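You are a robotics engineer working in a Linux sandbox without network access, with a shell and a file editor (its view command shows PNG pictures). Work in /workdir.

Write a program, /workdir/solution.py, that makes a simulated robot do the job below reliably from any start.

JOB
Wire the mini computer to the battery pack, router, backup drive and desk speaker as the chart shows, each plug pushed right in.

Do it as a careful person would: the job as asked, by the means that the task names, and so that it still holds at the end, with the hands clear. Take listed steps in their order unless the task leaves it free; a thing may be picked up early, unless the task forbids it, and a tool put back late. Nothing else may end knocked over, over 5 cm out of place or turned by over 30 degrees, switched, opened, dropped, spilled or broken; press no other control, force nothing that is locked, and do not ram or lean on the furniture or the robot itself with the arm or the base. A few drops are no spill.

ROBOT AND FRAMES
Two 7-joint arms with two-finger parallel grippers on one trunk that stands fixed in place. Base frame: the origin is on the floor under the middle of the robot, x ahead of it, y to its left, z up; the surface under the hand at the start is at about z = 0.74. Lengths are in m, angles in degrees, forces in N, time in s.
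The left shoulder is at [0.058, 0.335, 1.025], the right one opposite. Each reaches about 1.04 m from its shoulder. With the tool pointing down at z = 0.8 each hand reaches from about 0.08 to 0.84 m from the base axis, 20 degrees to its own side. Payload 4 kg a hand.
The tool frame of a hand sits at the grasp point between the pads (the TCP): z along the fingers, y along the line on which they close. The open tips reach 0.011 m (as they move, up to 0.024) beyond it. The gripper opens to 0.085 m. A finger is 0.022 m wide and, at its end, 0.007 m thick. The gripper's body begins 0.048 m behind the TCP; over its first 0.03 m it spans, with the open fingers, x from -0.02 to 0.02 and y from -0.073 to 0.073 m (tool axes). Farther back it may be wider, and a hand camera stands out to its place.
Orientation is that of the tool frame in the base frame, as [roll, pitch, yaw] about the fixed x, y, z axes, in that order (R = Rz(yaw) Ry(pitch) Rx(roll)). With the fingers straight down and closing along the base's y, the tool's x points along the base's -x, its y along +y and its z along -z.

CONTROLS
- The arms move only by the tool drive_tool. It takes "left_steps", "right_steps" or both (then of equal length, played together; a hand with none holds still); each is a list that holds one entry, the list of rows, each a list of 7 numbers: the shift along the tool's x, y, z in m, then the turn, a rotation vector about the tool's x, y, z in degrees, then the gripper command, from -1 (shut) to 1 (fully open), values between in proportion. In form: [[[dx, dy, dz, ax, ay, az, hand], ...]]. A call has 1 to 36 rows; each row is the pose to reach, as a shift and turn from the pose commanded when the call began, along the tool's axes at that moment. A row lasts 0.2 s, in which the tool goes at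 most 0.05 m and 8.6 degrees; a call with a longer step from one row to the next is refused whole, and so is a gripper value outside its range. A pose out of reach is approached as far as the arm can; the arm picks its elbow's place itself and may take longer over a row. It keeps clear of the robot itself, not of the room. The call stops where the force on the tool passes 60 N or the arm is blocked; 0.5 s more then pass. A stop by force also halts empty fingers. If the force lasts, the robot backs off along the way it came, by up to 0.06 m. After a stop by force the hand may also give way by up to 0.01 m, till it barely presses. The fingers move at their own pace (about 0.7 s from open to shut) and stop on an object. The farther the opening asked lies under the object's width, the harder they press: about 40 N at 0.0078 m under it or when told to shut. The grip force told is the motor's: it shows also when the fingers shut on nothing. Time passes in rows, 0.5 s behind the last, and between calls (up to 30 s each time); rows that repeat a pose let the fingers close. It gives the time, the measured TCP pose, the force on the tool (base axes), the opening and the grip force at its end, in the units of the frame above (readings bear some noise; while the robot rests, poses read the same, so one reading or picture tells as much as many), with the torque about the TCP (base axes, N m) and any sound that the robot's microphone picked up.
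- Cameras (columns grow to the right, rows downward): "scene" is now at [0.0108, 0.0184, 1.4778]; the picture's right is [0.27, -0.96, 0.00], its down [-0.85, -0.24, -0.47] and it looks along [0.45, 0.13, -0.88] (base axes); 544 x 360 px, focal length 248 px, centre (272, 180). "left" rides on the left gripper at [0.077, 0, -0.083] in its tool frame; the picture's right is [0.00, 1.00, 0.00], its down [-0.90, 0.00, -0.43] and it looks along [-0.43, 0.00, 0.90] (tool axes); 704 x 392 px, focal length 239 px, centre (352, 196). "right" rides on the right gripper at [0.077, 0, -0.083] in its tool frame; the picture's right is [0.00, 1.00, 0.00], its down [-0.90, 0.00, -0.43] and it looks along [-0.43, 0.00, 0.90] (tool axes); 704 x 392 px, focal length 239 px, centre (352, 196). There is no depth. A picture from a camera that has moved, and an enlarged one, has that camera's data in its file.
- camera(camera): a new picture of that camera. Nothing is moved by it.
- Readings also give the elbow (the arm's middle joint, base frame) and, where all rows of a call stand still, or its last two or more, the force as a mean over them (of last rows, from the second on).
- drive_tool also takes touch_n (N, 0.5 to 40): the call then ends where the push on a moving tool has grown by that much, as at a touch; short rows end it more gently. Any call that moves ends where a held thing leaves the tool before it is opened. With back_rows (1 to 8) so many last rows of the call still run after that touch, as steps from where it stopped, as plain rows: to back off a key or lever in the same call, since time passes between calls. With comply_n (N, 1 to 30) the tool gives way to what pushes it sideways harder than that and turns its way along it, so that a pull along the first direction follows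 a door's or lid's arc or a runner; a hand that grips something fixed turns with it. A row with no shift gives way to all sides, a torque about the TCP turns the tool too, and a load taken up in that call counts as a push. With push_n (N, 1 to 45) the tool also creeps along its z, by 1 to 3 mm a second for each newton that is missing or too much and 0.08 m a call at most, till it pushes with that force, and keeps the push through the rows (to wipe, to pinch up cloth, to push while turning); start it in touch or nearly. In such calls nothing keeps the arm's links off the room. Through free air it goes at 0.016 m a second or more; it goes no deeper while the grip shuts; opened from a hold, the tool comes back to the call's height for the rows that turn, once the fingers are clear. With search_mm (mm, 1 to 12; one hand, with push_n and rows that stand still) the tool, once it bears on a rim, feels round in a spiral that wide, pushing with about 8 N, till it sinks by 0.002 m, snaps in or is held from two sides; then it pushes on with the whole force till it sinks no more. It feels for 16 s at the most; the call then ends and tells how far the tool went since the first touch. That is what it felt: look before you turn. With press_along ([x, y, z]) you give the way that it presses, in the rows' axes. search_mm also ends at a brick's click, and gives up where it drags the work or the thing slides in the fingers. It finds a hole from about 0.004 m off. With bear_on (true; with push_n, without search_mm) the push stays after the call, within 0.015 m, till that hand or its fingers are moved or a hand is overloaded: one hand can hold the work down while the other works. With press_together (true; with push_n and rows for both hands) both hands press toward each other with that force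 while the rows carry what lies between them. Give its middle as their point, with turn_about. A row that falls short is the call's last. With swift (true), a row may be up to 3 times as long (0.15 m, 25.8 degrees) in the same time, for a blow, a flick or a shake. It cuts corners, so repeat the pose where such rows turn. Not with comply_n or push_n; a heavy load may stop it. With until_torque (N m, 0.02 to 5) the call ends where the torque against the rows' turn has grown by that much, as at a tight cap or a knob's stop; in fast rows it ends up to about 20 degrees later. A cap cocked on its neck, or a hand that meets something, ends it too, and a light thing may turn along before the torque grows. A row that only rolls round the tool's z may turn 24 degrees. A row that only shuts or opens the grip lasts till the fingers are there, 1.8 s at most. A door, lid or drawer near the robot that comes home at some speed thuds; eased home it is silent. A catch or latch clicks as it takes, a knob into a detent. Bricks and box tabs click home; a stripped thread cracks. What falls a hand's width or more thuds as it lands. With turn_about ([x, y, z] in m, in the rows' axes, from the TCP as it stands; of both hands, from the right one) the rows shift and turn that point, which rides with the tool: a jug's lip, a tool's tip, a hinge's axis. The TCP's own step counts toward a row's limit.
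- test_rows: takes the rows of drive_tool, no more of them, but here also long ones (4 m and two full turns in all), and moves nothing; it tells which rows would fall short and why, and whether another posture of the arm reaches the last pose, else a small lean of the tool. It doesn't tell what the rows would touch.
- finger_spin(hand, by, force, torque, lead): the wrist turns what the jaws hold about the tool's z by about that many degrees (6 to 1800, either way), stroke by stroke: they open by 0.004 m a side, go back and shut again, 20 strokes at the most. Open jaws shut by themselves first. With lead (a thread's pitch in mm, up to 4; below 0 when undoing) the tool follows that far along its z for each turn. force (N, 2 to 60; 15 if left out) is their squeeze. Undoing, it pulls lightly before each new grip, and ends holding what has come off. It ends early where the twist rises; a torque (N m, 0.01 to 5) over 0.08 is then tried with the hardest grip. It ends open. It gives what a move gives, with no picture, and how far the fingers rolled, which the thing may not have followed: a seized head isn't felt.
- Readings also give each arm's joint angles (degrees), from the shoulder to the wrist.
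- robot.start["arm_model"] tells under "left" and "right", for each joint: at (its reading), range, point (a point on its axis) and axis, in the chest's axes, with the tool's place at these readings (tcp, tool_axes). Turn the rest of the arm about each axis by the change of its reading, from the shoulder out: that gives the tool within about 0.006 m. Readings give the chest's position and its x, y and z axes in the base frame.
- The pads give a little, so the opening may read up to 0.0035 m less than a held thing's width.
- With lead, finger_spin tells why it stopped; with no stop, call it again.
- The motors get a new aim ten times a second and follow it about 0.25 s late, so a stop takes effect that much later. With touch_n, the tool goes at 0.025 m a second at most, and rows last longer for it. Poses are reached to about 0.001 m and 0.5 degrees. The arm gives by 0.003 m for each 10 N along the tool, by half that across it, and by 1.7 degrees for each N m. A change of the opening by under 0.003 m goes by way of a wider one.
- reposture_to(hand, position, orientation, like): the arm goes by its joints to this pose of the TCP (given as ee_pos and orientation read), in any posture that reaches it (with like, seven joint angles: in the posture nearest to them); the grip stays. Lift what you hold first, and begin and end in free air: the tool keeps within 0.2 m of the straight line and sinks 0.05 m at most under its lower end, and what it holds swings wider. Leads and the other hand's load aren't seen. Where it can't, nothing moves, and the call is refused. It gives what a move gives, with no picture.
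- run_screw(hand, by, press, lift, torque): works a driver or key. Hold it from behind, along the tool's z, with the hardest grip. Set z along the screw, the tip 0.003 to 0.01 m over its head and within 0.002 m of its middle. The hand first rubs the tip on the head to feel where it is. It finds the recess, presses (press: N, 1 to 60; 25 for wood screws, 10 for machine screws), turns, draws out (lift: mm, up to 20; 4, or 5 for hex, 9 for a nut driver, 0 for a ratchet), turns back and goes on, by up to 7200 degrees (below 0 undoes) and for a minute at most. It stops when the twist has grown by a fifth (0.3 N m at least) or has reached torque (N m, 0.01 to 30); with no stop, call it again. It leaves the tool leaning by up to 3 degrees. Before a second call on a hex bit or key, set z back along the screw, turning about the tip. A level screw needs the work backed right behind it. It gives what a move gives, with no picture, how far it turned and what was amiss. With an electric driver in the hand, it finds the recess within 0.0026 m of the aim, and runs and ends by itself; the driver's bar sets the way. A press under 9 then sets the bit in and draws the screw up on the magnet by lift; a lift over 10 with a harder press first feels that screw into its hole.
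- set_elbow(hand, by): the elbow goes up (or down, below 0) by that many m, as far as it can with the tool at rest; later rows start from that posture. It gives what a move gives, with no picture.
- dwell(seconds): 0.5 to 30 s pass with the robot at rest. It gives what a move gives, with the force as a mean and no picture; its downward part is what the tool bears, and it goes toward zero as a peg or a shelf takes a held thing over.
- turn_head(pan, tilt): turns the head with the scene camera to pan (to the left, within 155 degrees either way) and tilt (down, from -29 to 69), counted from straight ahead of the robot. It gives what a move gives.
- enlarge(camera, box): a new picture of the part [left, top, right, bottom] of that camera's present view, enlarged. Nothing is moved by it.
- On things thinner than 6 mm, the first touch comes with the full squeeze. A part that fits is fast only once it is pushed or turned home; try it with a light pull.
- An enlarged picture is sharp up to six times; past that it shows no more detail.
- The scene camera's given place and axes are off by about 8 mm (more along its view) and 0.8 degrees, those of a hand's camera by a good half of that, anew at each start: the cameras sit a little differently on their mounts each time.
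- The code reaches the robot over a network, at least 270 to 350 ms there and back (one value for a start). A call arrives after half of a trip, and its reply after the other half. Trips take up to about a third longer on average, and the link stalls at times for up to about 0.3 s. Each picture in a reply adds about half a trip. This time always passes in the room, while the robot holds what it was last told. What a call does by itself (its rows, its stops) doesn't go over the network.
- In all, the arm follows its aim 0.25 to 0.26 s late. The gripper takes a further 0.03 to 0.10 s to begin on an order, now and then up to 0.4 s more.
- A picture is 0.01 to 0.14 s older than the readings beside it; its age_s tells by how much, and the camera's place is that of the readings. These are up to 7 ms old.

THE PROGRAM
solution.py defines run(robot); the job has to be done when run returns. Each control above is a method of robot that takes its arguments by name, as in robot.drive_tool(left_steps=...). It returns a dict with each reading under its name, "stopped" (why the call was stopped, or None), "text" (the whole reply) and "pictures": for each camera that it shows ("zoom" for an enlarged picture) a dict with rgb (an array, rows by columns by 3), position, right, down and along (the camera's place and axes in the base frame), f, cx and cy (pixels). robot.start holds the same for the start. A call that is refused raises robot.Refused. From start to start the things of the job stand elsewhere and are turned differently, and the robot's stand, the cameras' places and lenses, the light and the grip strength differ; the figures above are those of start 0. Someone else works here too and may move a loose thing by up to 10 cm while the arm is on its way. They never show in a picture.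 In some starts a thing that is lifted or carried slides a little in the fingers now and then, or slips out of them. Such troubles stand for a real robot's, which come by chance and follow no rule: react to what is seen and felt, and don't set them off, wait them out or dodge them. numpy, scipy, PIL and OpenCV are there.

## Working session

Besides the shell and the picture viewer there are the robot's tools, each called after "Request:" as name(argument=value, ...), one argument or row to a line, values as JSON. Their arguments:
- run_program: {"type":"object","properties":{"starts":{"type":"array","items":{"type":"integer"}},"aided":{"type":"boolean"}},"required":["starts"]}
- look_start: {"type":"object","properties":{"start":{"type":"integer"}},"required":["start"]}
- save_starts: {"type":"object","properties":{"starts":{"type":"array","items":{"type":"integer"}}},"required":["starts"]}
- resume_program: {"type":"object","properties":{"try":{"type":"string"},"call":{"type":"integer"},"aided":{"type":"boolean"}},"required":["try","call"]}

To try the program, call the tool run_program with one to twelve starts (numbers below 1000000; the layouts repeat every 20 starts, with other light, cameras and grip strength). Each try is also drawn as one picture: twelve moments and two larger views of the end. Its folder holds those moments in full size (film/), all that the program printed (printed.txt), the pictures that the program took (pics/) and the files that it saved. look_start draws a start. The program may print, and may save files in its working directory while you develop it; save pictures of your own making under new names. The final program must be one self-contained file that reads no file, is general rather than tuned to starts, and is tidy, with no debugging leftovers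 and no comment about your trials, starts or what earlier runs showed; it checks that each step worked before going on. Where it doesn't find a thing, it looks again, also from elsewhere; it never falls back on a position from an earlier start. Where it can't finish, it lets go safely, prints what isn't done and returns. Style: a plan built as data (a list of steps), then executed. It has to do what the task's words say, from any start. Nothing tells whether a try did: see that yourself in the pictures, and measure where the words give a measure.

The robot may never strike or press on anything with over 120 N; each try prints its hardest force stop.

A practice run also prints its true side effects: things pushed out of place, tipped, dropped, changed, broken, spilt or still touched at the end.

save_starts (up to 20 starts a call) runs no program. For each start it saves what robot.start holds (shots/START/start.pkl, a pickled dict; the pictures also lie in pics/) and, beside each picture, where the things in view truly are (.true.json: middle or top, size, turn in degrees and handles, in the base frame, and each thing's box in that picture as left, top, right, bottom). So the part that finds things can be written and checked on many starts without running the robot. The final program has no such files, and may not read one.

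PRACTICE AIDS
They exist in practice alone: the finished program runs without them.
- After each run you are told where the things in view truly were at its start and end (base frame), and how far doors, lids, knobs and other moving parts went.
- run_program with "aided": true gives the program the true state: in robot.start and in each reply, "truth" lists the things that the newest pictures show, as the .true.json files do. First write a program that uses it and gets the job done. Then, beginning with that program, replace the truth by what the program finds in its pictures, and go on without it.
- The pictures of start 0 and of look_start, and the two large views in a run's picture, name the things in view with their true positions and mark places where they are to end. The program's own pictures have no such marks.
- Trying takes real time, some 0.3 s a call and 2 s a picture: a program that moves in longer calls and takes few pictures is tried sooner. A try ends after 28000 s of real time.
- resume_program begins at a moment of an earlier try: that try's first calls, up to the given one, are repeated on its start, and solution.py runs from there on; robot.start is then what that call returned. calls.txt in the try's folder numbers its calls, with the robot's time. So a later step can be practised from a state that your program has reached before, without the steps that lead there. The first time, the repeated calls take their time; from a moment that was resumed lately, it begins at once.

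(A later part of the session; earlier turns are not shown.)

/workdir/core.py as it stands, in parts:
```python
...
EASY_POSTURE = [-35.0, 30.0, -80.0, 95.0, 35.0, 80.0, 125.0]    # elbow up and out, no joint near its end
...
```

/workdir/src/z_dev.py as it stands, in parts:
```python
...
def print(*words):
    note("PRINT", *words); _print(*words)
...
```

```bash
cd /workdir; cat runs/009_start1/log.txt | cut -c1-200
```

```text
[6 17s p1] survey mini computer 0.8 (582.0 -32.0 0.0)
[6 17s p1] survey battery pack 0.86 (580.0 314.0 0.0)
[6 17s p1] survey router 0.728 (575.2 160.1 5.0)
[6 17s p1] survey backup drive 0.745 (570.3 -218.9 10.0)
[6 17s p1] survey desk speaker 0.82 (569.0 -354.4 5.0)
[14 47s p5] calibrated right 16 0.0521 [ -3.1   1.1 -10.2  -3.4  -5.9  -0.8] (580.4 -29.4 -0.1)
[23 65s p9] calibrated left 19 0.0463 [-0.8 -2.9  5.2 -2.4 -0.1  2.1] (580.4 -29.4 0.1)
[25 69s p10] loose power [((0.87), ([485., 213.]), -10), ((0.86), ([498., 292.]), -10), ((0.42), ([350., 318.]), 171)]
[27 72s p11] located battery pack 0.911 (575.7 310.1 -0.2)
[27 72s p11] socket shift [ 0.3 -0.2  0. ]
[29 75s p12] close 0.943 at [499.1 292.2 746. ] yaw -9.9 pitch 0.0 TRUE-est [-1.  -0.4  0. ] yaw -0.1 tilt 90
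[32 81s p12] touch [ 0.7  1.  -0.3] [-0.5 -0.3  1.3]
[33 83s p12] gripped 0.0119 [-0.2  0.2  1.1]
[34 83s p13] grasped 0.0119 at [499.2 293.2 746. ] yaw -9.8 pitch 0.0 TRUE-est [-0.2 -0.2 -0. ] yaw -0.2 tilt 90
[36 85s p14] carried 0.0119 at [501.4 283.7 806.8] yaw -0.5 pitch 0.0 TRUE-est [-0.4 -0.7  0.2] yaw -0.5 tilt 90
[38 88s p15] before 0.0119 at [532.4 286.  779.5] yaw -0.0 pitch 0.0 TRUE-est [-0.4  0.   0.5] yaw 0.0 tilt 90
[38 88s p15] socket shift [-0.3  0.1  0. ]
[43 95s p15]   push [-2.9  0.1  0.4] [0. 0. 0.] 
[44 96s p15]   push [-0.  -0.2  0.8] [-0.7 -0.3 -0.6] 
[45 98s p15]   push [ 3.1 -0.2  1. ] [-2.5 -1.7  0.5] 
[46 100s p15]   push [ 4.9 -0.3  0.7] [-5.8 -1.6  2. ] 
[47 101s p15]   push [ 6.7 -0.3  0.8] [-9.7 -2.1  2.7] 
[48 103s p15]   push [ 7.6 -0.4  0.9] [-12.6  -1.    4.5] 
[49 104s p15]   push [11.4 -0.2  0.8] [-12.3  -0.7   2.8] heard: snap
[50 104s p16] in 0.0119 at [562.7 284.9 780.7] yaw -0.1 pitch -0.7 TRUE-est [-0.7  0.1  0.3] yaw 0.1 tilt 88
[55 112s p17] located battery pack 0.846 (576.0 310.0 -0.1)
[55 112s p17] RESULT battery pack OUT True at [562. 285. 780.] yaw -0.1 pitch -0.0 TRUE-est [-0. -0.  1.] yaw 0.1 tilt 88
[57 116s p18] loose power [((0.86), ([486., 212.]), -5), ((0.45), ([366., 324.]), -161), ((0.33), ([451., 316.]), -11), ((0.32), ([423., 331.]), -2)]
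[59 119s p19] located mini computer 0.815 (580.1 -29.2 0.1)
[59 119s p19] socket shift [0.5 0.  0. ]
[61 123s p20] close 0.959 at [486.4 211.7 746. ] yaw -5.1 pitch 0.0 TRUE-est [-0.3 -0.8  0. ] yaw 0.1 tilt 90
[65 131s p20] touch [-1.  -0.  -0.3] [0.3 0.2 0.4]
[66 132s p20] gripped 0.0121 [0.3 0.4 0.9]
[67 132s p21] grasped 0.0121 at [486.4 211.8 746. ] yaw -5.0 pitch 0.0 TRUE-est [-0.4  0.2 -0. ] yaw -0.0 tilt 90
[69 136s p22] carried 0.0121 at [504.9  51.  808.5] yaw 0.0 pitch 0.1 TRUE-est [ 0.1 -0.   0.5] yaw -0.0 tilt 90
[71 139s p23] before 0.0121 at [537.7  51.1 778.6] yaw 0.0 pitch 0.0 TRUE-est [-0.7 -0.1  0.4] yaw -0.0 tilt 90
[71 139s p23] socket shift [ 0.  -0.1  0. ]
[75 145s p23]   push [-3.1 -0.1  0.3] [0. 0. 0.] 
[76 146s p23]   push [ 0.  -0.3  0.2] [ 0.9  0.3 -0.3] 
[77 148s p23]   push [ 2.7 -0.3  0.3] [-1.3  0.5 -1.6] 
[78 150s p23]   push [ 4.9 -0.3  0.5] [-5.2  1.1 -0.3] 
[79 151s p23]   push [ 6.6 -0.5  0.5] [-9.9  2.2  2.8] 
[80 153s p23]   push [10.9 -0.2  0.4] [-8.5  2.4  2.9] heard: snap
[81 153s p24] in 0.0121 at [567.2  50.6 780.3] yaw 0.1 pitch -0.5 TRUE-est [-0.2 -0.6 -0.3] yaw -0.1 tilt 89
[86 160s p25] located mini computer 0.702 (580.2 -29.1 0.1)
[86 160s p25] RESULT mini computer POWER True at [566.1  50.9 780. ] yaw 0.1 pitch 0.0 TRUE-est [0.9 0.1 0. ] yaw -0.1 tilt 89
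[88 163s p26] loose network [((0.99), ([458., 122.]), -2), ((0.96), ([454.,  42.]), -4), ((0.32), ([339.,  38.]), -166)]
[90 166s p27] located router 0.904 (573.5 160.4 3.1)
[90 166s p27] socket shift [0.3 0.1 0. ]
[92 169s p28] close 0.999 at [457.6 121.9 746.5] yaw -3.1 pitch 0.0 TRUE-est [ 0.5 -0.8 -0.5] yaw 0.1 tilt 90
[96 177s p28] touch [ 0.6 -0.2 -0.3] [-0.8 -0.3  0.6]
[97 178s p28] gripped 0.0149 [-0.1  0.2  1.4]
[98 178s p29] grasped 0.0149 at [457.5 121.7 746.5] yaw -2.9 pitch 0.0 TRUE-est [0.4 0.5 0.5] yaw -0.1 tilt 90
[100 182s p30] carried 0.0149 at [495.9 130.3 808.6] yaw 3.0 pitch 0.1 TRUE-est [ 0.1 -0.4  0.4] yaw -0.0 tilt 90
[102 184s p31] before 0.0149 at [528.8 132.7 779.6] yaw 3.0 pitch 0.1 TRUE-est [0.2 0.2 0.4] yaw -0.0 tilt 90
[102 184s p31] socket shift [-0.1  0.1  0. ]
[106 190s p31]   push [-2.7 -0.1  0.1] [0. 0. 0.] 
[107 191s p31]   push [ 0.2 -0.4  0. ] [-1.5 -0.1  0.7] 
[108 193s p31]   push [ 3.5 -0.7 -0.3] [-3.6 -0.1  0.3] 
[109 195s p31]   push [ 6.9 -0.5 -0.3] [-4.6  0.1  0.5] 
[110 196s p31]   push [ 7.9 -0.4 -0.1] [-8.1 -0.   2.1] 
[111 198s p31]   push [10.4 -1.4 -0.1] [-8.6 -0.7  0.8] 
[112 199s p31]   push [13.4 -2.7  0.1] [-9.7 -1.3  0.6] 
[113 201s p31]   push [18.1 -3.  -0.2] [-6.1 -2.  -0.7] 
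[114 203s p31]   push [19.1 -2.8 -0.1] [-12.8  -1.2   1.4] 
[115 204s p31]   push [22.7 -3.   0. ] [-12.   -1.4  -0.2] heard: snap
[116 204s p32] in 0.0149 at [570.2 131.4 779.9] yaw 2.8 pitch -0.6 TRUE-est [-0.2  0.5  0.1] yaw 0.2 tilt 90
[121 211s p33] located router 0.78 (581.0 157.5 6.6)
[121 211s p33] RESULT router LAN True at [570.6 130.1 780. ] yaw 6.6 pitch 0.0 TRUE-est [-0.5  0.8  0. ] yaw -3.6 tilt 90
[123 214s p34] loose network [((0.97), ([454.,  42.]), -3), ((0.33), ([551., 130.]), -10), ((0.32), ([451., 140.]), -33), ((0.28), ([391., 182.]), 126), ((0.28), ([374., 179.]), 35), ((0.27), ([328., 
[125 218s p35] located mini computer 0.703 (580.1 -29.4 0.1)
[125 218s p35] socket shift [0.4 0.  0. ]
[127 221s p36] close 0.969 at [453.4  42.1 746.5] yaw -3.3 pitch 0.0 TRUE-est [ 0.7 -0.9 -0.5] yaw 0.3 tilt 90
[130 227s p36] touch [-1.1 -0.5 -0.4] [-0.2 -0.4  1.6]
[131 229s p36] gripped 0.015 [-0.1  0.3  1.3]
[132 229s p37] grasped 0.015 at [453.3  41.7 746.5] yaw -3.6 pitch 0.0 TRUE-est [0.6 0.5 0.5] yaw -0.4 tilt 90
[134 232s p38] carried 0.015 at [504.3  11.6 807.8] yaw 0.4 pitch 0.1 TRUE-est [0.7 0.4 0.2] yaw -0.4 tilt 90
[136 234s p39] before 0.015 at [531.9   9.2 778.3] yaw -0.1 pitch 0.0 TRUE-est [ 1.1 -0.2  0.7] yaw 0.1 tilt 90
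[136 234s p39] socket shift [-0.2  0.2  0. ]
[141 241s p39]   push [-2.  -0.2  0.5] [0. 0. 0.] 
[142 243s p39]   push [1.2 0.1 0. ] [-1.  -0.1  0.1] 
[143 245s p39]   push [ 3.5 -0.1  0.1] [-3.  -0.2 -1.8] 
[144 246s p39]   push [ 6.8 -0.4 -0.3] [-4.2  0.6  0.1] 
[145 248s p39]   push [ 7.7 -0.5  0. ] [-8.3  0.4  0.8] 
[146 250s p39]   push [ 9.  -0.5  0.1] [-11.7   0.7   2.5] 
[147 251s p39]   push [13.5 -0.2  0.2] [-10.5   1.    0.6] heard: snap
[148 251s p40] in 0.015 at [566.   10.6 780.1] yaw -0.0 pitch -0.4 TRUE-est [ 1.  -0.6 -0.1] yaw 0.0 tilt 89
[153 258s p41] located mini computer 0.589 (579.9 -29.3 0.2)
[153 258s p41] RESULT mini computer NET True at [566.3  10.6 780. ] yaw 0.2 pitch 0.0 TRUE-est [ 0.7 -0.6  0. ] yaw -0.2 tilt 90
[156 268s p42] loose data [((0.89), ([524., -34.]), -21), ((0.82), ([ 496., -109.]), -21), ((0.42), ([342., -51.]), 137), ((0.38), ([384.,  29.]), 2), ((0.37), ([440.,   6.]), 142), ((0.37), ([342.,  
[158 271s p43] located mini computer 0.585 (579.8 -29.3 -0.1)
[158 271s p43] socket shift [ 0.4 -0.1  0. ]
[160 274s p44] close 0.974 at [523.1 -33.1 745. ] yaw -20.4 pitch 0.0 TRUE-est [ 0.2 -0.9  0. ] yaw 0.4 tilt 90
[163 281s p44] touch [ 1.   1.6 -0.6] [-0.2  0.7 -0.6]
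[164 283s p44] gripped 0.0173 [0.3 0.7 1.2]
[165 283s p45] grasped 0.0173 at [524.  -30.8 745. ] yaw -20.5 pitch -0.0 TRUE-est [ 0.1 -0.2 -0. ] yaw -0.5 tilt 90
[167 286s p46] carried 0.0173 at [506.7 -30.5 806.7] yaw -0.0 pitch -0.1 TRUE-est [0.3 0.5 0.3] yaw -1.0 tilt 90
[169 288s p47] before 0.0173 at [536.1 -30.  780.4] yaw 0.1 pitch 0.3 TRUE-est [-0.1  0.   1.6] yaw -1.1 tilt 91
[169 288s p47] socket shift [0.3 0.2 0. ]
[174 295s p47]   push [-2.5 -0.4 -0.6] [0. 0. 0.] 
[175 297s p47]   push [ 0.4 -0.4 -0.4] [-1.1 -0.  -1.6] 
[176 298s p47]   push [ 2.5 -0.3 -0.2] [-3.7 -0.2 -2.1] 
[177 300s p47]   push [ 4.5  0.  -0.2] [-8.4 -0.9  1.1] 
[178 302s p47]   push [ 5.6  0.1 -0.1] [-11.7  -1.2   0.9] 
[179 303s p47]   push [10.   0.1 -0.3] [-10.4  -0.8   0.6] heard: snap
[180 303s p48] in 0.0173 at [566.9 -29.  779.7] yaw -0.1 pitch -0.2 TRUE-est [ 0.1 -0.   0.3] yaw 0.1 tilt 89
[185 310s p49] located mini computer 0.47 (579.6 -29.1 -0.1)
[185 310s p49] RESULT mini computer USB True at [566.1 -29.1 780. ] yaw -0.1 pitch -0.0 TRUE-est [0.9 0.1 0. ] yaw 0.1 tilt 90
[187 313s p50] loose data [((0.84), ([ 496., -109.]), -19), ((0.49), ([547., -13.]), 10), ((0.39), ([381.,  28.]), 163), ((0.37), ([393.,  33.]), 139), ((0.36), ([346.,  18.]), -173), ((0.36), ([338.,
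[189 317s p51] located backup drive 0.862 (567.3 -209.8 3.4)
[189 317s p51] socket shift [0.1 0.  0. ]
[191 320s p52] close 0.98 at [ 496.1 -108.5  745. ] yaw -18.0 pitch 0.0 TRUE-est [ 0.  -0.5  0. ] yaw -0.0 tilt 90
[193 325s p52] touch [-1.  -1.  -0.5] [-1.4 -0.4  1.3]
[194 327s p52] gripped 0.017 [-0.5 -0.4  1.5]
[195 327s p53] grasped 0.017 at [ 495.8 -109.4  745. ] yaw -18.1 pitch -0.0 TRUE-est [ 0.   0.5 -0. ] yaw 0.1 tilt 90
[197 330s p54] carried 0.017 at [ 494.9 -214.   807.7] yaw 3.5 pitch -0.1 TRUE-est [0.1 0.  0.3] yaw -0.5 tilt 90
[199 332s p55] before 0.017 at [ 523.4 -212.2  779. ] yaw 3.4 pitch -0.3 TRUE-est [-0.4  0.2 -0.1] yaw -0.4 tilt 90
[199 332s p55] socket shift [0.2 0.1 0. ]
[201 336s p55]   push [-2.4  0.   0.2] [0. 0. 0.] 
[202 337s p55]   push [1.1 0.1 0.1] [ 0.9  0.1 -0.1] 
[203 339s p55]   push [ 3.  -0.   0.1] [-2.7 -0.5  1.3] 
[204 340s p55]   push [ 4.9 -0.2  0.2] [-6.3 -1.6  2.2] 
[205 342s p55]   push [5.9 0.  0.4] [-10.3  -1.1   4.3] 
[206 344s p55]   push [10.1 -0.1  0.4] [-8.7 -1.1  1.3] heard: snap
[207 344s p56] in 0.017 at [ 553.9 -210.5  780.2] yaw 3.6 pitch -0.9 TRUE-est [ 0.1 -0.5 -0.2] yaw -0.6 tilt 89
[212 351s p57] located backup drive 0.602 (567.0 -209.3 3.6)
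[212 351s p57] RESULT backup drive USB True at [ 553.5 -210.1  780. ] yaw 3.6 pitch 0.0 TRUE-est [ 0.4 -0.9  0. ] yaw -0.6 tilt 89
[214 354s p58] loose audio [((1.0), ([ 506., -390.]), 1), ((0.99), ([ 505., -309.]), 1), ((0.5), ([ 452., -307.]), 173), ((0.48), ([ 437., -387.]), 176), ((0.44), ([ 329., -401.]), -169), ((0.38), ([ 
[216 357s p59] located desk speaker 0.902 (571.8 -364.2 6.8)
[216 357s p59] socket shift [ 0.2 -0.   0. ]
[218 360s p60] close 1 at [ 507.3 -388.5  745.5] yaw 1.0 pitch 0.0 TRUE-est [ 0.2 -0.5 -0.5] yaw -0.0 tilt 90
[223 369s p60] touch [ 0.3  0.3 -0.3] [-0.2  0.3 -0.1]
[224 371s p60] gripped 0.0109 [ 0.3 -0.3  0.9]
[225 371s p61] grasped 0.0109 at [ 507.3 -388.3  745.5] yaw 0.9 pitch -0.0 TRUE-est [ 0.2 -0.7  0.5] yaw 0.1 tilt 90
[227 373s p62] carried 0.0109 at [ 494.1 -375.1  807.4] yaw 7.1 pitch 0.1 TRUE-est [ 0.4 -0.2  0.6] yaw -0.1 tilt 90
[229 376s p63] before 0.0109 at [ 525.7 -369.8  779.9] yaw 6.5 pitch -0.2 TRUE-est [ 0.8 -0.5  0.1] yaw 0.5 tilt 90
[229 376s p63] socket shift [0.  0.2 0. ]
[233 381s p63]   push [-1.3  0.4 -0.1] [0. 0. 0.] 
[234 383s p63]   push [1.3 0.5 0.2] [-0.1 -0.4 -0.2] 
[235 385s p63]   push [ 4.  -0.6  0.1] [-2.6 -1.5 -0.8] 
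[236 386s p63]   push [ 6.9 -0.5 -0.2] [-2.9 -1.1  0.1] 
[237 388s p63]   push [ 8.4 -0.3 -0. ] [-5.3 -1.7 -0.2] 
[238 390s p63]   push [ 9.9 -0.6 -0.5] [-10.1  -0.3   2.7] 
[239 391s p63]   push [13.9 -0.4 -0.2] [-8.9 -1.7  0.8] heard: snap
[240 391s p64] in 0.0109 at [ 558.3 -366.2  779.7] yaw 6.5 pitch -0.7 TRUE-est [ 0.2 -0.   0.3] yaw 0.5 tilt 90
[245 398s p65] located desk speaker 0.834 (572.0 -364.1 7.0)
[245 398s p65] RESULT desk speaker AUX True at [ 557.6 -365.9  780. ] yaw 7.0 pitch 0.0 TRUE-est [ 0.9 -0.4  0. ] yaw 0.0 tilt 90
[247 402s p66] loose audio [((0.99), ([ 505., -308.]), -1), ((0.53), ([ 432., -395.]), 18), ((0.51), ([ 537., -387.]), 1), ((0.49), ([ 335., -373.]), 127), ((0.48), ([ 373., -412.]), -169)]
[249 406s p67] located mini computer 0.482 (579.8 -29.2 -0.1)
[249 406s p67] socket shift [ 0.4 -0.1  0. ]
[251 411s p68] close 0.997 at [ 505.9 -307.6  745.5] yaw -1.4 pitch 0.0 TRUE-est [ 0.6 -0.4  0.5] yaw 0.4 tilt 90
[253 416s p68] touch [ 0.1  1.3 -0.1] [-0.5  0.3  0.5]
[254 419s p68] gripped 0.0108 [-0.2 -0.4  1. ]
[255 419s p69] grasped 0.0108 at [ 505.9 -307.4  745.5] yaw -1.7 pitch -0.0 TRUE-est [0.6 0.5 0.5] yaw 0.7 tilt 90
[257 424s p70] carried 0.0108 at [501.6 -67.4 807.2] yaw 0.1 pitch -0.1 TRUE-est [ 0.9 -0.6 -0.2] yaw -0.1 tilt 90
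[259 426s p71] before 0.0108 at [533.  -69.7 780.6] yaw -0.4 pitch 0.2 TRUE-est [ 0.5 -0.3  0.4] yaw 0.4 tilt 90
[259 426s p71] socket shift [0.1 0.1 0. ]
[264 433s p71]   push [-3.5  0.6 -0.4] [0. 0. 0.] 
[265 434s p71]   push [ 0.5  0.6 -0.1] [-0.2 -0.3 -0.4] 
[266 436s p71]   push [ 3.7 -0.2 -0.2] [-1.8 -1.9  0.2] 
[267 438s p71]   push [ 5.1 -0.4 -0.1] [-4.2 -1.8  0.4] 
[268 439s p71]   push [ 8.1 -0.3  0.1] [-4.2 -0.5  0. ] 
[269 441s p71]   push [ 9.8 -0.5  0.1] [-9.7 -2.1  2.1] 
[270 443s p71]   push [13.7 -0.2 -0.5] [-9.4 -2.   2.1] heard: snap
[271 443s p72] in 0.0108 at [566.3 -69.5 779.4] yaw 0.1 pitch -0.7 TRUE-est [ 0.2 -0.5  0.6] yaw -0.1 tilt 91
[276 450s p73] located mini computer 0.465 (579.9 -29.1 -0.1)
[276 450s p73] RESULT mini computer AUDIO True at [565.3 -69.1 780. ] yaw -0.1 pitch -0.0 TRUE-est [ 1.2 -0.9  0. ] yaw 1.1 tilt 91
[277 455s p73] PRINT seated 8
```

View /workdir/runs/009_start1/film.png

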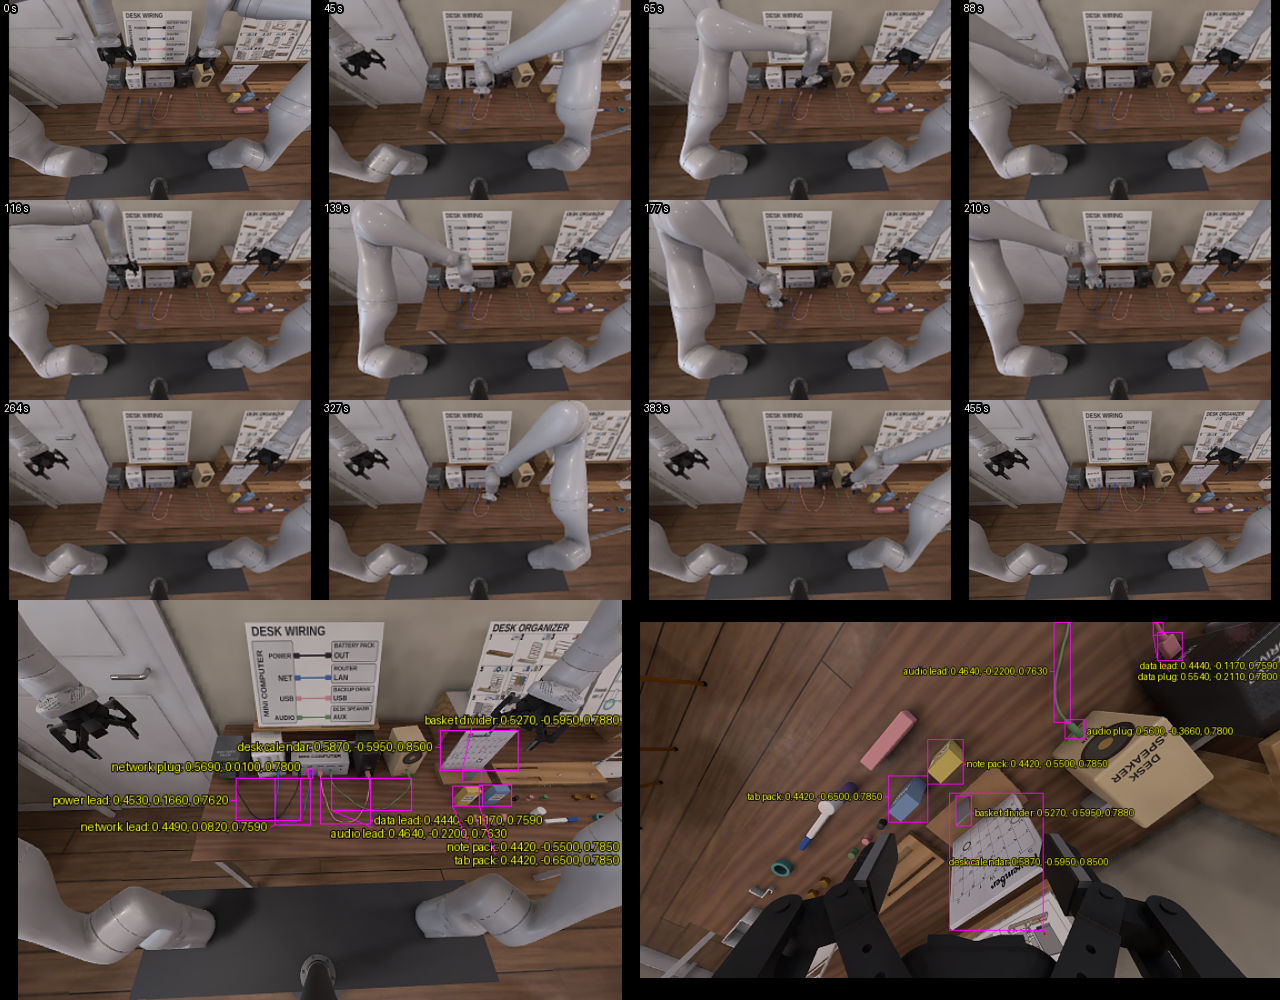

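```bash
cd /workdir
cp core.py v1_core.py
cat > brief.py <<'E'
import sys,re,glob
for d in sys.argv[1:]:
  for f in sorted(glob.glob(f'runs/{d}*/log.txt'), key=lambda s:(s[:9],int(re.search(r'start(\d+)',s).group(1)))):
    print('==',f); cur=[]; push=[]
    for l in open(f):
        l=l.strip(); m=re.match(r'\[(\d+) (\d+)s p(\S+)\] (.*)',l)
        if not m: continue
        t=m.group(4).strip()
        if t.startswith('push'):
            a=[float(x) for x in re.findall(r'-?\d+\.?\d*',t)[:6]]; push.append(a)
        elif t.startswith('close'): cur.append('c%s p%s close %s'%(m.group(1),m.group(3),t.split()[1])+' yaw '+t.split('yaw')[1].split()[0])
        elif t.startswith('gripped'): cur.append('w '+t.split()[1])
        elif t.startswith('before'): cur.append('err'+t.split('TRUE-est')[-1] if 'TRUE' in t else '')
        elif t.startswith('RESULT'):
            print('  ',' '.join(cur), 'n=%d F=%.0f x=%.1f'%(len(push),max(-p[3] for p in push),push[-1][0]) if push else '', t.split(' at ')[0][7:]); cur=[]; push=[]
        elif t.startswith(('PRINT','!!','socket not')): print('  ',' '.join(cur),l[:220]); cur=[]
        elif t.startswith('calib'): print('  ',t)
E
python3 brief.py 009_start3
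```

```text
== runs/009_start3/log.txt
   calibrated right 15 0.0285 [-0.1  4.3 -7.5 -7.3 -6.5  1.9] (516.6 -114.0 2.0)
   calibrated left 20 0.137 [-1.3  0.7  4.9 -3.9 -6.9  5.9] (516.4 -113.5 1.8)
   c30 p12 close 0.942 yaw 5.4 w 0.0119 err [-0.5  0.5 -0.1] yaw -0.6 tilt 90 n=6 F=10 x=10.5 battery pack OUT True
   c59 p20 close 0.969 yaw -2.7 w 0.0119 err [-0.5 -0.5  0.4] yaw 0.0 tilt 90 n=6 F=9 x=10.2 mini computer POWER True
   c91 p28 close 0.954 yaw 8.9 w 0.0151 err [ 0.1  0.4 -0.1] yaw -0.7 tilt 90 n=7 F=10 x=13.3 mini computer NET True
   c120 p36 close 0.884 yaw 2.5 w 0.0151 err [ 0.4 -0.4 -0.4] yaw -0.1 tilt 87 n=8 F=12 x=16.1 router LAN True
   c150 p44 close 0.995 yaw -0.6 w 0.0174 err [-0.8 -0.6  0.3] yaw 0.5 tilt 90 n=6 F=11 x=9.9 backup drive USB True
   c180 p52 close 1 yaw -0.5 w 0.017 err [ 0.3 -0.3 -0.6] yaw 0.7 tilt 93 n=6 F=11 x=9.3 mini computer USB True
   c208 p60 close 0.934 yaw 8.4 w 0.0109 err [-0.3  0.1  0.1] yaw -0.1 tilt 90 n=8 F=14 x=15.3 desk speaker AUX True
   c237 p68 close 0.953 yaw -10.2 w 0.0109 err [ 0.4 -0.1  0.5] yaw 0.5 tilt 91 n=7 F=10 x=13.8 mini computer AUDIO True
    [262 448s p73] PRINT seated 8
```

Request:
run_program(
  starts=[0,2,4,6,9,10,16,19],
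  aided=true,
)

```text
start 0: the program ran to its end; ended at 445 s after 271 calls; force stops 0; side effects: none; picture: runs/010_start0/film.png
truly, at the start (base frame, m): power lead middle [0.385, 0.35, 0.742]; power plug middle [0.509, 0.308, 0.746], turned -127.0 degrees; power plug middle [0.461, 0.244, 0.746], turned -127.0 degrees; network lead middle [0.401, 0.009, 0.743]; network plug middle [0.522, 0.062, 0.746], turned -84.0 degrees; network plug middle [0.53, -0.018, 0.746], turned -84.0 degrees; data lead middle [0.335, -0.034, 0.743]; data plug middle [0.45, 0.028, 0.745], turned -80.0 degrees; data plug middle [0.464, -0.051, 0.745], turned -80.0 degrees; audio lead middle [0.364, -0.2, 0.742]; audio plug middle [0.495, -0.184, 0.745], turned -101.0 degrees; audio plug middle [0.48, -0.263, 0.745], turned -101.0 degrees; router middle [0.641, 0.171, 0.805], turned -93.0 degrees; battery pack middle [0.637, 0.318, 0.797], turned -82.0 degrees; backup drive middle [0.631, -0.226, 0.81], turned -104.0 degrees; desk speaker middle [0.64, -0.358, 0.815], turned -83.0 degrees
truly, at the end (base frame, m): power lead middle [0.468, 0.18, 0.769]; power plug middle [0.567, 0.283, 0.78], turned -82.0 degrees; power plug middle [0.556, 0.056, 0.78], turned -90.0 degrees; network lead middle [0.444, 0.082, 0.759]; network plug middle [0.57, 0.148, 0.78], turned -92.0 degrees; network plug middle [0.563, 0.015, 0.78], turned -89.0 degrees; data lead middle [0.445, -0.109, 0.757]; data plug middle [0.562, -0.025, 0.78], turned -89.0 degrees; data plug middle [0.557, -0.208, 0.779], turned -100.0 degrees; audio lead middle [0.424, -0.32, 0.751]; audio plug middle [0.503, -0.189, 0.746], turned -52.0 degrees; audio plug middle [0.569, -0.366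, 0.78], turned -83.0 degrees; desk calendar middle [0.587, -0.595, 0.85], turned -90.0 degrees; note pack middle [0.442, -0.55, 0.785], turned -90.0 degrees; basket divider middle [0.527, -0.595, 0.788], turned 0.0 degrees; tab pack middle [0.442, -0.65, 0.785], turned -90.0 degrees
TROUBLE the grip is not on the plug alone
TROUBLE the grip is not on the plug alone
TROUBLE the grip is not on the plug alone
seated 7

start 2: the program ran to its end; ended at 435 s after 267 calls; force stops 0; side effects: none; picture: runs/010_start2/film.png
truly, at the start (base frame, m): power lead middle [0.49, 0.245, 0.742]; power plug middle [0.596, 0.321, 0.746], turned -72.0 degrees; power plug middle [0.621, 0.245, 0.746], turned -72.0 degrees; network lead middle [0.447, 0.046, 0.743]; network plug middle [0.572, 0.087, 0.746], turned -89.0 degrees; network plug middle [0.573, 0.007, 0.746], turned -89.0 degrees; data lead middle [0.418, 0.009, 0.742]; data plug middle [0.542, 0.048, 0.745], turned -90.0 degrees; data plug middle [0.541, -0.032, 0.745], turned -90.0 degrees; audio lead middle [0.444, -0.195, 0.742]; audio plug middle [0.557, -0.125, 0.745], turned -76.0 degrees; audio plug middle [0.576, -0.202, 0.745], turned -76.0 degrees; backup drive middle [0.733, -0.16, 0.81], turned -83.0 degrees; router middle [0.736, 0.23, 0.805], turned -95.0 degrees; battery pack middle [0.717, 0.377, 0.797], turned -91.0 degrees; desk speaker middle [0.739, -0.296, 0.815], turned -99.0 degrees
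truly, at the end (base frame, m): power lead middle [0.548, 0.227, 0.759]; power plug middle [0.642, 0.353, 0.78], turned -91.0 degrees; power plug middle [0.673, 0.11, 0.78], turned -90.0 degrees; network lead middle [0.547, 0.138, 0.759]; network plug middle [0.662, 0.21, 0.78], turned -95.0 degrees; network plug middle [0.675, 0.07, 0.78], turned -90.0 degrees; data lead middle [0.55, -0.07, 0.76]; data plug middle [0.671, 0.03, 0.78], turned -89.0 degrees; data plug middle [0.659, -0.169, 0.78], turned -83.0 degrees; audio lead middle [0.564, -0.143, 0.759]; audio plug middle [0.675, -0.01, 0.78], turned -89.0 degrees; audio plug middle [0.668, -0.284, 0.78], turned -99.0 degrees; note pack middle [0.542, -0.5, 0.785], turned -90.0 degrees; felt wiper middle [0.452, -0.55, 0.765], turned -90.0 degrees; tab pack middle [0.542, -0.6, 0.785], turned -90.0 degrees; desk calendar middle [0.687, -0.545, 0.85], turned -90.0 degrees
seated 8

start 4: the program ran to its end; ended at 450 s after 276 calls; force stops 0; side effects: none; picture: runs/010_start4/film.png
truly, at the start (base frame, m): power lead middle [0.228, 0.162, 0.742]; power plug middle [0.348, 0.213, 0.746], turned -85.0 degrees; power plug middle [0.355, 0.133, 0.746], turned -85.0 degrees; network lead middle [0.323, -0.007, 0.743]; network plug middle [0.434, 0.064, 0.746], turned -75.0 degrees; network plug middle [0.455, -0.013, 0.746], turned -75.0 degrees; data lead middle [0.283, -0.144, 0.742]; data plug middle [0.402, -0.091, 0.745], turned -84.0 degrees; data plug middle [0.41, -0.17, 0.745], turned -84.0 degrees; audio lead middle [0.328, -0.292, 0.742]; audio plug middle [0.453, -0.246, 0.745], turned -87.0 degrees; audio plug middle [0.456, -0.326, 0.745], turned -87.0 degrees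; backup drive middle [0.579, -0.27, 0.81], turned -89.0 degrees; desk speaker middle [0.579, -0.389, 0.815], turned -105.0 degrees; router middle [0.57, 0.117, 0.805], turned -93.0 degrees; wiring chart middle [0.731, -0.07, 1.033], turned -90.0 degrees
truly, at the end (base frame, m): power lead middle [0.408, 0.131, 0.76]; power plug middle [0.521, 0.251, 0.779], turned -90.0 degrees; power plug middle [0.515, 0.008, 0.78], turned -90.0 degrees; network lead middle [0.386, 0.034, 0.758]; network plug middle [0.498, 0.094, 0.78], turned -93.0 degrees; network plug middle [0.518, -0.032, 0.78], turned -90.0 degrees; data lead middle [0.396, -0.169, 0.76]; data plug middle [0.518, -0.072, 0.78], turned -89.0 degrees; data plug middle [0.504, -0.271, 0.78], turned -89.0 degrees; audio lead middle [0.404, -0.231, 0.759]; audio plug middle [0.521, -0.112, 0.78], turned -89.0 degrees; audio plug middle [0.508, -0.369, 0.78], turned -106.0 degrees; desk calendar middle [0.537, -0.645, 0.85], turned -90.0 degrees; note pack middle [0.392, -0.6, 0.785], turned -90.0 degrees; basket divider middle [0.477, -0.645, 0.788], turned 0.0 degrees; desk speaker middle [0.579, -0.389, 0.815], turned -105.0 degrees
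seated 8

start 6: the program ran to its end; ended at 444 s after 276 calls; force stops 0; side effects: none; picture: runs/010_start6/film.png
truly, at the start (base frame, m): power lead middle [0.285, 0.135, 0.742]; power plug middle [0.402, 0.191, 0.746], turned -82.0 degrees; power plug middle [0.412, 0.113, 0.746], turned -82.0 degrees; network lead middle [0.37, 0.051, 0.743]; network plug middle [0.504, 0.08, 0.746], turned -103.0 degrees; network plug middle [0.486, 0.002, 0.746], turned -103.0 degrees; data lead middle [0.377, -0.091, 0.742]; data plug middle [0.497, -0.04, 0.745], turned -85.0 degrees; data plug middle [0.504, -0.12, 0.745], turned -85.0 degrees; audio lead middle [0.295, -0.343, 0.742]; audio plug middle [0.408, -0.275, 0.745], turned -77.0 degrees; audio plug middle [0.427, -0.353, 0.745], turned -77.0 degrees; router middle [0.625, 0.123, 0.805], turned -79.0 degrees; backup drive middle [0.62, -0.272, 0.81], turned -96.0 degrees; desk speaker middle [0.633, -0.392, 0.815], turned -95.0 degrees; mini computer middle [0.647, -0.07, 0.779], turned -90.0 degrees
truly, at the end (base frame, m): power lead middle [0.453, 0.132, 0.759]; power plug middle [0.55, 0.257, 0.78], turned -96.0 degrees; power plug middle [0.572, 0.01, 0.78], turned -91.0 degrees; network lead middle [0.489, -0.036, 0.769]; network plug middle [0.571, 0.083, 0.78], turned -77.0 degrees; network plug middle [0.573, -0.03, 0.78], turned -89.0 degrees; data lead middle [0.445, -0.154, 0.757]; data plug middle [0.572, -0.07, 0.78], turned -89.0 degrees; data plug middle [0.546, -0.265, 0.78], turned -96.0 degrees; audio lead middle [0.46, -0.244, 0.762]; audio plug middle [0.574, -0.11, 0.78], turned -89.0 degrees; audio plug middle [0.561, -0.386, 0.78], turned -95.0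 degrees; desk calendar middle [0.587, -0.645, 0.85], turned -90.0 degrees; note pack middle [0.442, -0.6, 0.785], turned -90.0 degrees; basket divider middle [0.527, -0.645, 0.788], turned 0.0 degrees; tab pack middle [0.442, -0.7, 0.785], turned -90.0 degrees
seated 8

start 9: the program ran to its end; ended at 445 s after 270 calls; force stops 0; side effects: none; picture: runs/010_start9/film.png
truly, at the start (base frame, m): power lead middle [0.293, 0.26, 0.742]; power plug middle [0.423, 0.265, 0.746], turned -106.0 degrees; power plug middle [0.401, 0.188, 0.746], turned -106.0 degrees; network lead middle [0.306, 0.029, 0.743]; network plug middle [0.434, 0.061, 0.746], turned -94.0 degrees; network plug middle [0.429, -0.019, 0.746], turned -94.0 degrees; data lead middle [0.347, -0.177, 0.742]; data plug middle [0.433, -0.08, 0.745], turned -60.0 degrees; data plug middle [0.474, -0.148, 0.745], turned -60.0 degrees; audio lead middle [0.268, -0.417, 0.742]; audio plug middle [0.356, -0.317, 0.745], turned -59.0 degrees; audio plug middle [0.397, -0.386, 0.745], turned -59.0 degrees; router middle [0.584, 0.125, 0.805], turned -82.0 degrees; battery pack middle [0.567, 0.257, 0.797], turned -91.0 degrees; backup drive middle [0.59, -0.25, 0.81], turned -77.0 degrees; desk speaker middle [0.583, -0.387, 0.815], turned -84.0 degrees
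truly, at the end (base frame, m): power lead middle [0.386, 0.122, 0.76]; power plug middle [0.492, 0.234, 0.78], turned -91.0 degrees; power plug middle [0.505, 0.012, 0.78], turned -91.0 degrees; network lead middle [0.392, 0.023, 0.758]; network plug middle [0.522, 0.087, 0.779], turned -82.0 degrees; network plug middle [0.507, -0.028, 0.78], turned -90.0 degrees; data lead middle [0.397, -0.176, 0.759]; data plug middle [0.505, -0.069, 0.78], turned -89.0 degrees; data plug middle [0.516, -0.267, 0.78], turned -78.0 degrees; audio lead middle [0.407, -0.255, 0.762]; audio plug middle [0.508, -0.108, 0.78], turned -90.0 degrees; audio plug middle [0.511, -0.394, 0.78], turned -85.0 degrees; desk calendar middle [0.537, -0.645, 0.85], turned -90.0 degrees; note pack middle [0.392, -0.6, 0.785], turned -90.0 degrees; basket divider middle [0.477, -0.645, 0.788], turned 0.0 degrees; desk speaker middle [0.583, -0.387, 0.815], turned -84.0 degrees
seated 8

start 10: the program ran to its end; ended at 506 s after 311 calls; force stops 0; side effects: none; picture: runs/010_start10/film.png
truly, at the start (base frame, m): power lead middle [0.447, 0.191, 0.742]; power plug middle [0.561, 0.255, 0.746], turned -79.0 degrees; power plug middle [0.577, 0.176, 0.746], turned -79.0 degrees; network lead middle [0.453, -0.028, 0.743]; network plug middle [0.563, 0.045, 0.746], turned -73.0 degrees; network plug middle [0.585, -0.032, 0.746], turned -75.0 degrees; data lead middle [0.456, -0.128, 0.744]; data plug middle [0.585, -0.118, 0.745], turned -105.0 degrees; data plug middle [0.567, -0.196, 0.745], turned -106.0 degrees; audio lead middle [0.474, -0.364, 0.742]; audio plug middle [0.553, -0.258, 0.745], turned -54.0 degrees; audio plug middle [0.6, -0.323, 0.745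], turned -54.0 degrees; router middle [0.738, 0.137, 0.805], turned -87.0 degrees; battery pack middle [0.735, 0.277, 0.797], turned -87.0 degrees; mini computer middle [0.732, -0.068, 0.779], turned -87.0 degrees; backup drive middle [0.732, -0.24, 0.81], turned -78.0 degrees
truly, at the end (base frame, m): power lead middle [0.55, 0.125, 0.757]; power plug middle [0.661, 0.247, 0.779], turned -86.0 degrees; power plug middle [0.658, 0.008, 0.779], turned -87.0 degrees; network lead middle [0.546, 0.035, 0.758]; network plug middle [0.674, 0.11, 0.779], turned -87.0 degrees; network plug middle [0.663, -0.032, 0.78], turned -86.0 degrees; data lead middle [0.565, -0.133, 0.778]; data plug middle [0.665, -0.072, 0.78], turned -85.0 degrees; data plug middle [0.659, -0.256, 0.78], turned -79.0 degrees; audio lead middle [0.561, -0.256, 0.758]; audio plug middle [0.671, -0.112, 0.78], turned -85.0 degrees; audio plug middle [0.661, -0.389, 0.78], turned -83.0 degrees; note pack middle [0.542, -0.6, 0.785], turned -90.0 degrees; felt wiper middle [0.452, -0.65, 0.765], turned -90.0 degrees; tab pack middle [0.542, -0.7, 0.785], turned -90.0 degrees; desk calendar middle [0.687, -0.645, 0.85], turned -90.0 degrees
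seated 8

start 16: the program ran to its end; ended at 457 s after 272 calls; force stops 0; side effects: none; picture: runs/010_start16/film.png
truly, at the start (base frame, m): power lead middle [0.333, 0.265, 0.742]; power plug middle [0.46, 0.294, 0.746], turned -95.0 degrees; power plug middle [0.453, 0.215, 0.746], turned -95.0 degrees; network lead middle [0.427, 0.137, 0.743]; network plug middle [0.553, 0.174, 0.746], turned -91.0 degrees; network plug middle [0.551, 0.094, 0.746], turned -91.0 degrees; data lead middle [0.41, -0.13, 0.742]; data plug middle [0.496, -0.032, 0.745], turned -60.0 degrees; data plug middle [0.537, -0.101, 0.745], turned -60.0 degrees; audio lead middle [0.367, -0.268, 0.742]; audio plug middle [0.467, -0.182, 0.745], turned -67.0 degrees; audio plug middle [0.498, -0.255, 0.745], turned -67.0 degrees; backup drive middle [0.676, -0.178, 0.81], turned -98.0 degrees; router middle [0.695, 0.209, 0.805], turned -93.0 degrees; battery pack middle [0.686, 0.37, 0.797], turned -81.0 degrees; mini computer middle [0.69, 0.017, 0.779], turned -94.0 degrees
truly, at the end (base frame, m): power lead middle [0.507, 0.213, 0.76]; power plug middle [0.616, 0.334, 0.78], turned -81.0 degrees; power plug middle [0.621, 0.102, 0.779], turned -94.0 degrees; network lead middle [0.5, 0.139, 0.759]; network plug middle [0.623, 0.185, 0.78], turned -92.0 degrees; network plug middle [0.621, 0.061, 0.78], turned -94.0 degrees; data lead middle [0.493, -0.064, 0.758]; data plug middle [0.616, 0.022, 0.78], turned -93.0 degrees; data plug middle [0.602, -0.167, 0.78], turned -98.0 degrees; audio lead middle [0.512, -0.162, 0.763]; audio plug middle [0.616, -0.018, 0.78], turned -93.0 degrees; audio plug middle [0.612, -0.312, 0.78], turned -91.0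 degrees; note pack middle [0.492, -0.5, 0.785], turned -90.0 degrees; desk calendar middle [0.637, -0.545, 0.85], turned -90.0 degrees; tab pack middle [0.492, -0.6, 0.785], turned -90.0 degrees; felt wiper middle [0.402, -0.55, 0.765], turned -90.0 degrees
seated 8

start 19: the program ran to its end; ended at 407 s after 245 calls; force stops 0; side effects: none; picture: runs/010_start19/film.png
truly, at the start (base frame, m): power lead middle [0.293, 0.239, 0.742]; power plug middle [0.427, 0.306, 0.746], turned -71.0 degrees; power plug middle [0.401, 0.214, 0.746], turned -79.0 degrees; network lead middle [0.328, 0.116, 0.743]; network plug middle [0.443, 0.163, 0.746], turned -83.0 degrees; network plug middle [0.462, 0.095, 0.746], turned -90.0 degrees; data lead middle [0.339, -0.028, 0.742]; data plug middle [0.469, -0.026, 0.745], turned -107.0 degrees; data plug middle [0.446, -0.102, 0.745], turned -107.0 degrees; audio lead middle [0.22, -0.169, 0.742]; audio plug middle [0.352, -0.163, 0.745], turned -105.0 degrees; audio plug middle [0.331, -0.24, 0.746], turned -105.0 degrees; router middle [0.597, 0.235, 0.805], turned -90.0 degrees; battery pack middle [0.575, 0.364, 0.797], turned -90.0 degrees; backup drive middle [0.58, -0.165, 0.81], turned -93.0 degrees; wiring chart middle [0.731, 0.03, 1.033], turned -90.0 degrees
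truly, at the end (base frame, m): power lead middle [0.39, 0.229, 0.759]; power plug middle [0.501, 0.338, 0.779], turned -89.0 degrees; power plug middle [0.506, 0.118, 0.78], turned -93.0 degrees; network lead middle [0.392, 0.144, 0.758]; network plug middle [0.524, 0.209, 0.779], turned -90.0 degrees; network plug middle [0.505, 0.077, 0.78], turned -92.0 degrees; data lead middle [0.388, -0.06, 0.76]; data plug middle [0.503, 0.038, 0.78], turned -92.0 degrees; data plug middle [0.504, -0.161, 0.78], turned -94.0 degrees; audio lead middle [0.22, -0.169, 0.742]; audio plug middle [0.352, -0.163, 0.746], turned -105.0 degrees; audio plug middle [0.331, -0.24, 0.746], turned -105.0 degrees; desk calendar middle [0.537, -0.545, 0.85], turned -90.0 degrees; basket divider middle [0.477, -0.545, 0.788], turned 0.0 degrees; note pack middle [0.392, -0.5, 0.785], turned -90.0 degrees; tab pack middle [0.392, -0.6, 0.785], turned -90.0 degrees
TROUBLE the right arm fell short of its aim
TROUBLE the right arm fell short of its aim
TROUBLE the right arm fell short of its aim
TROUBLE the right arm fell short of its aim
seated 6
```

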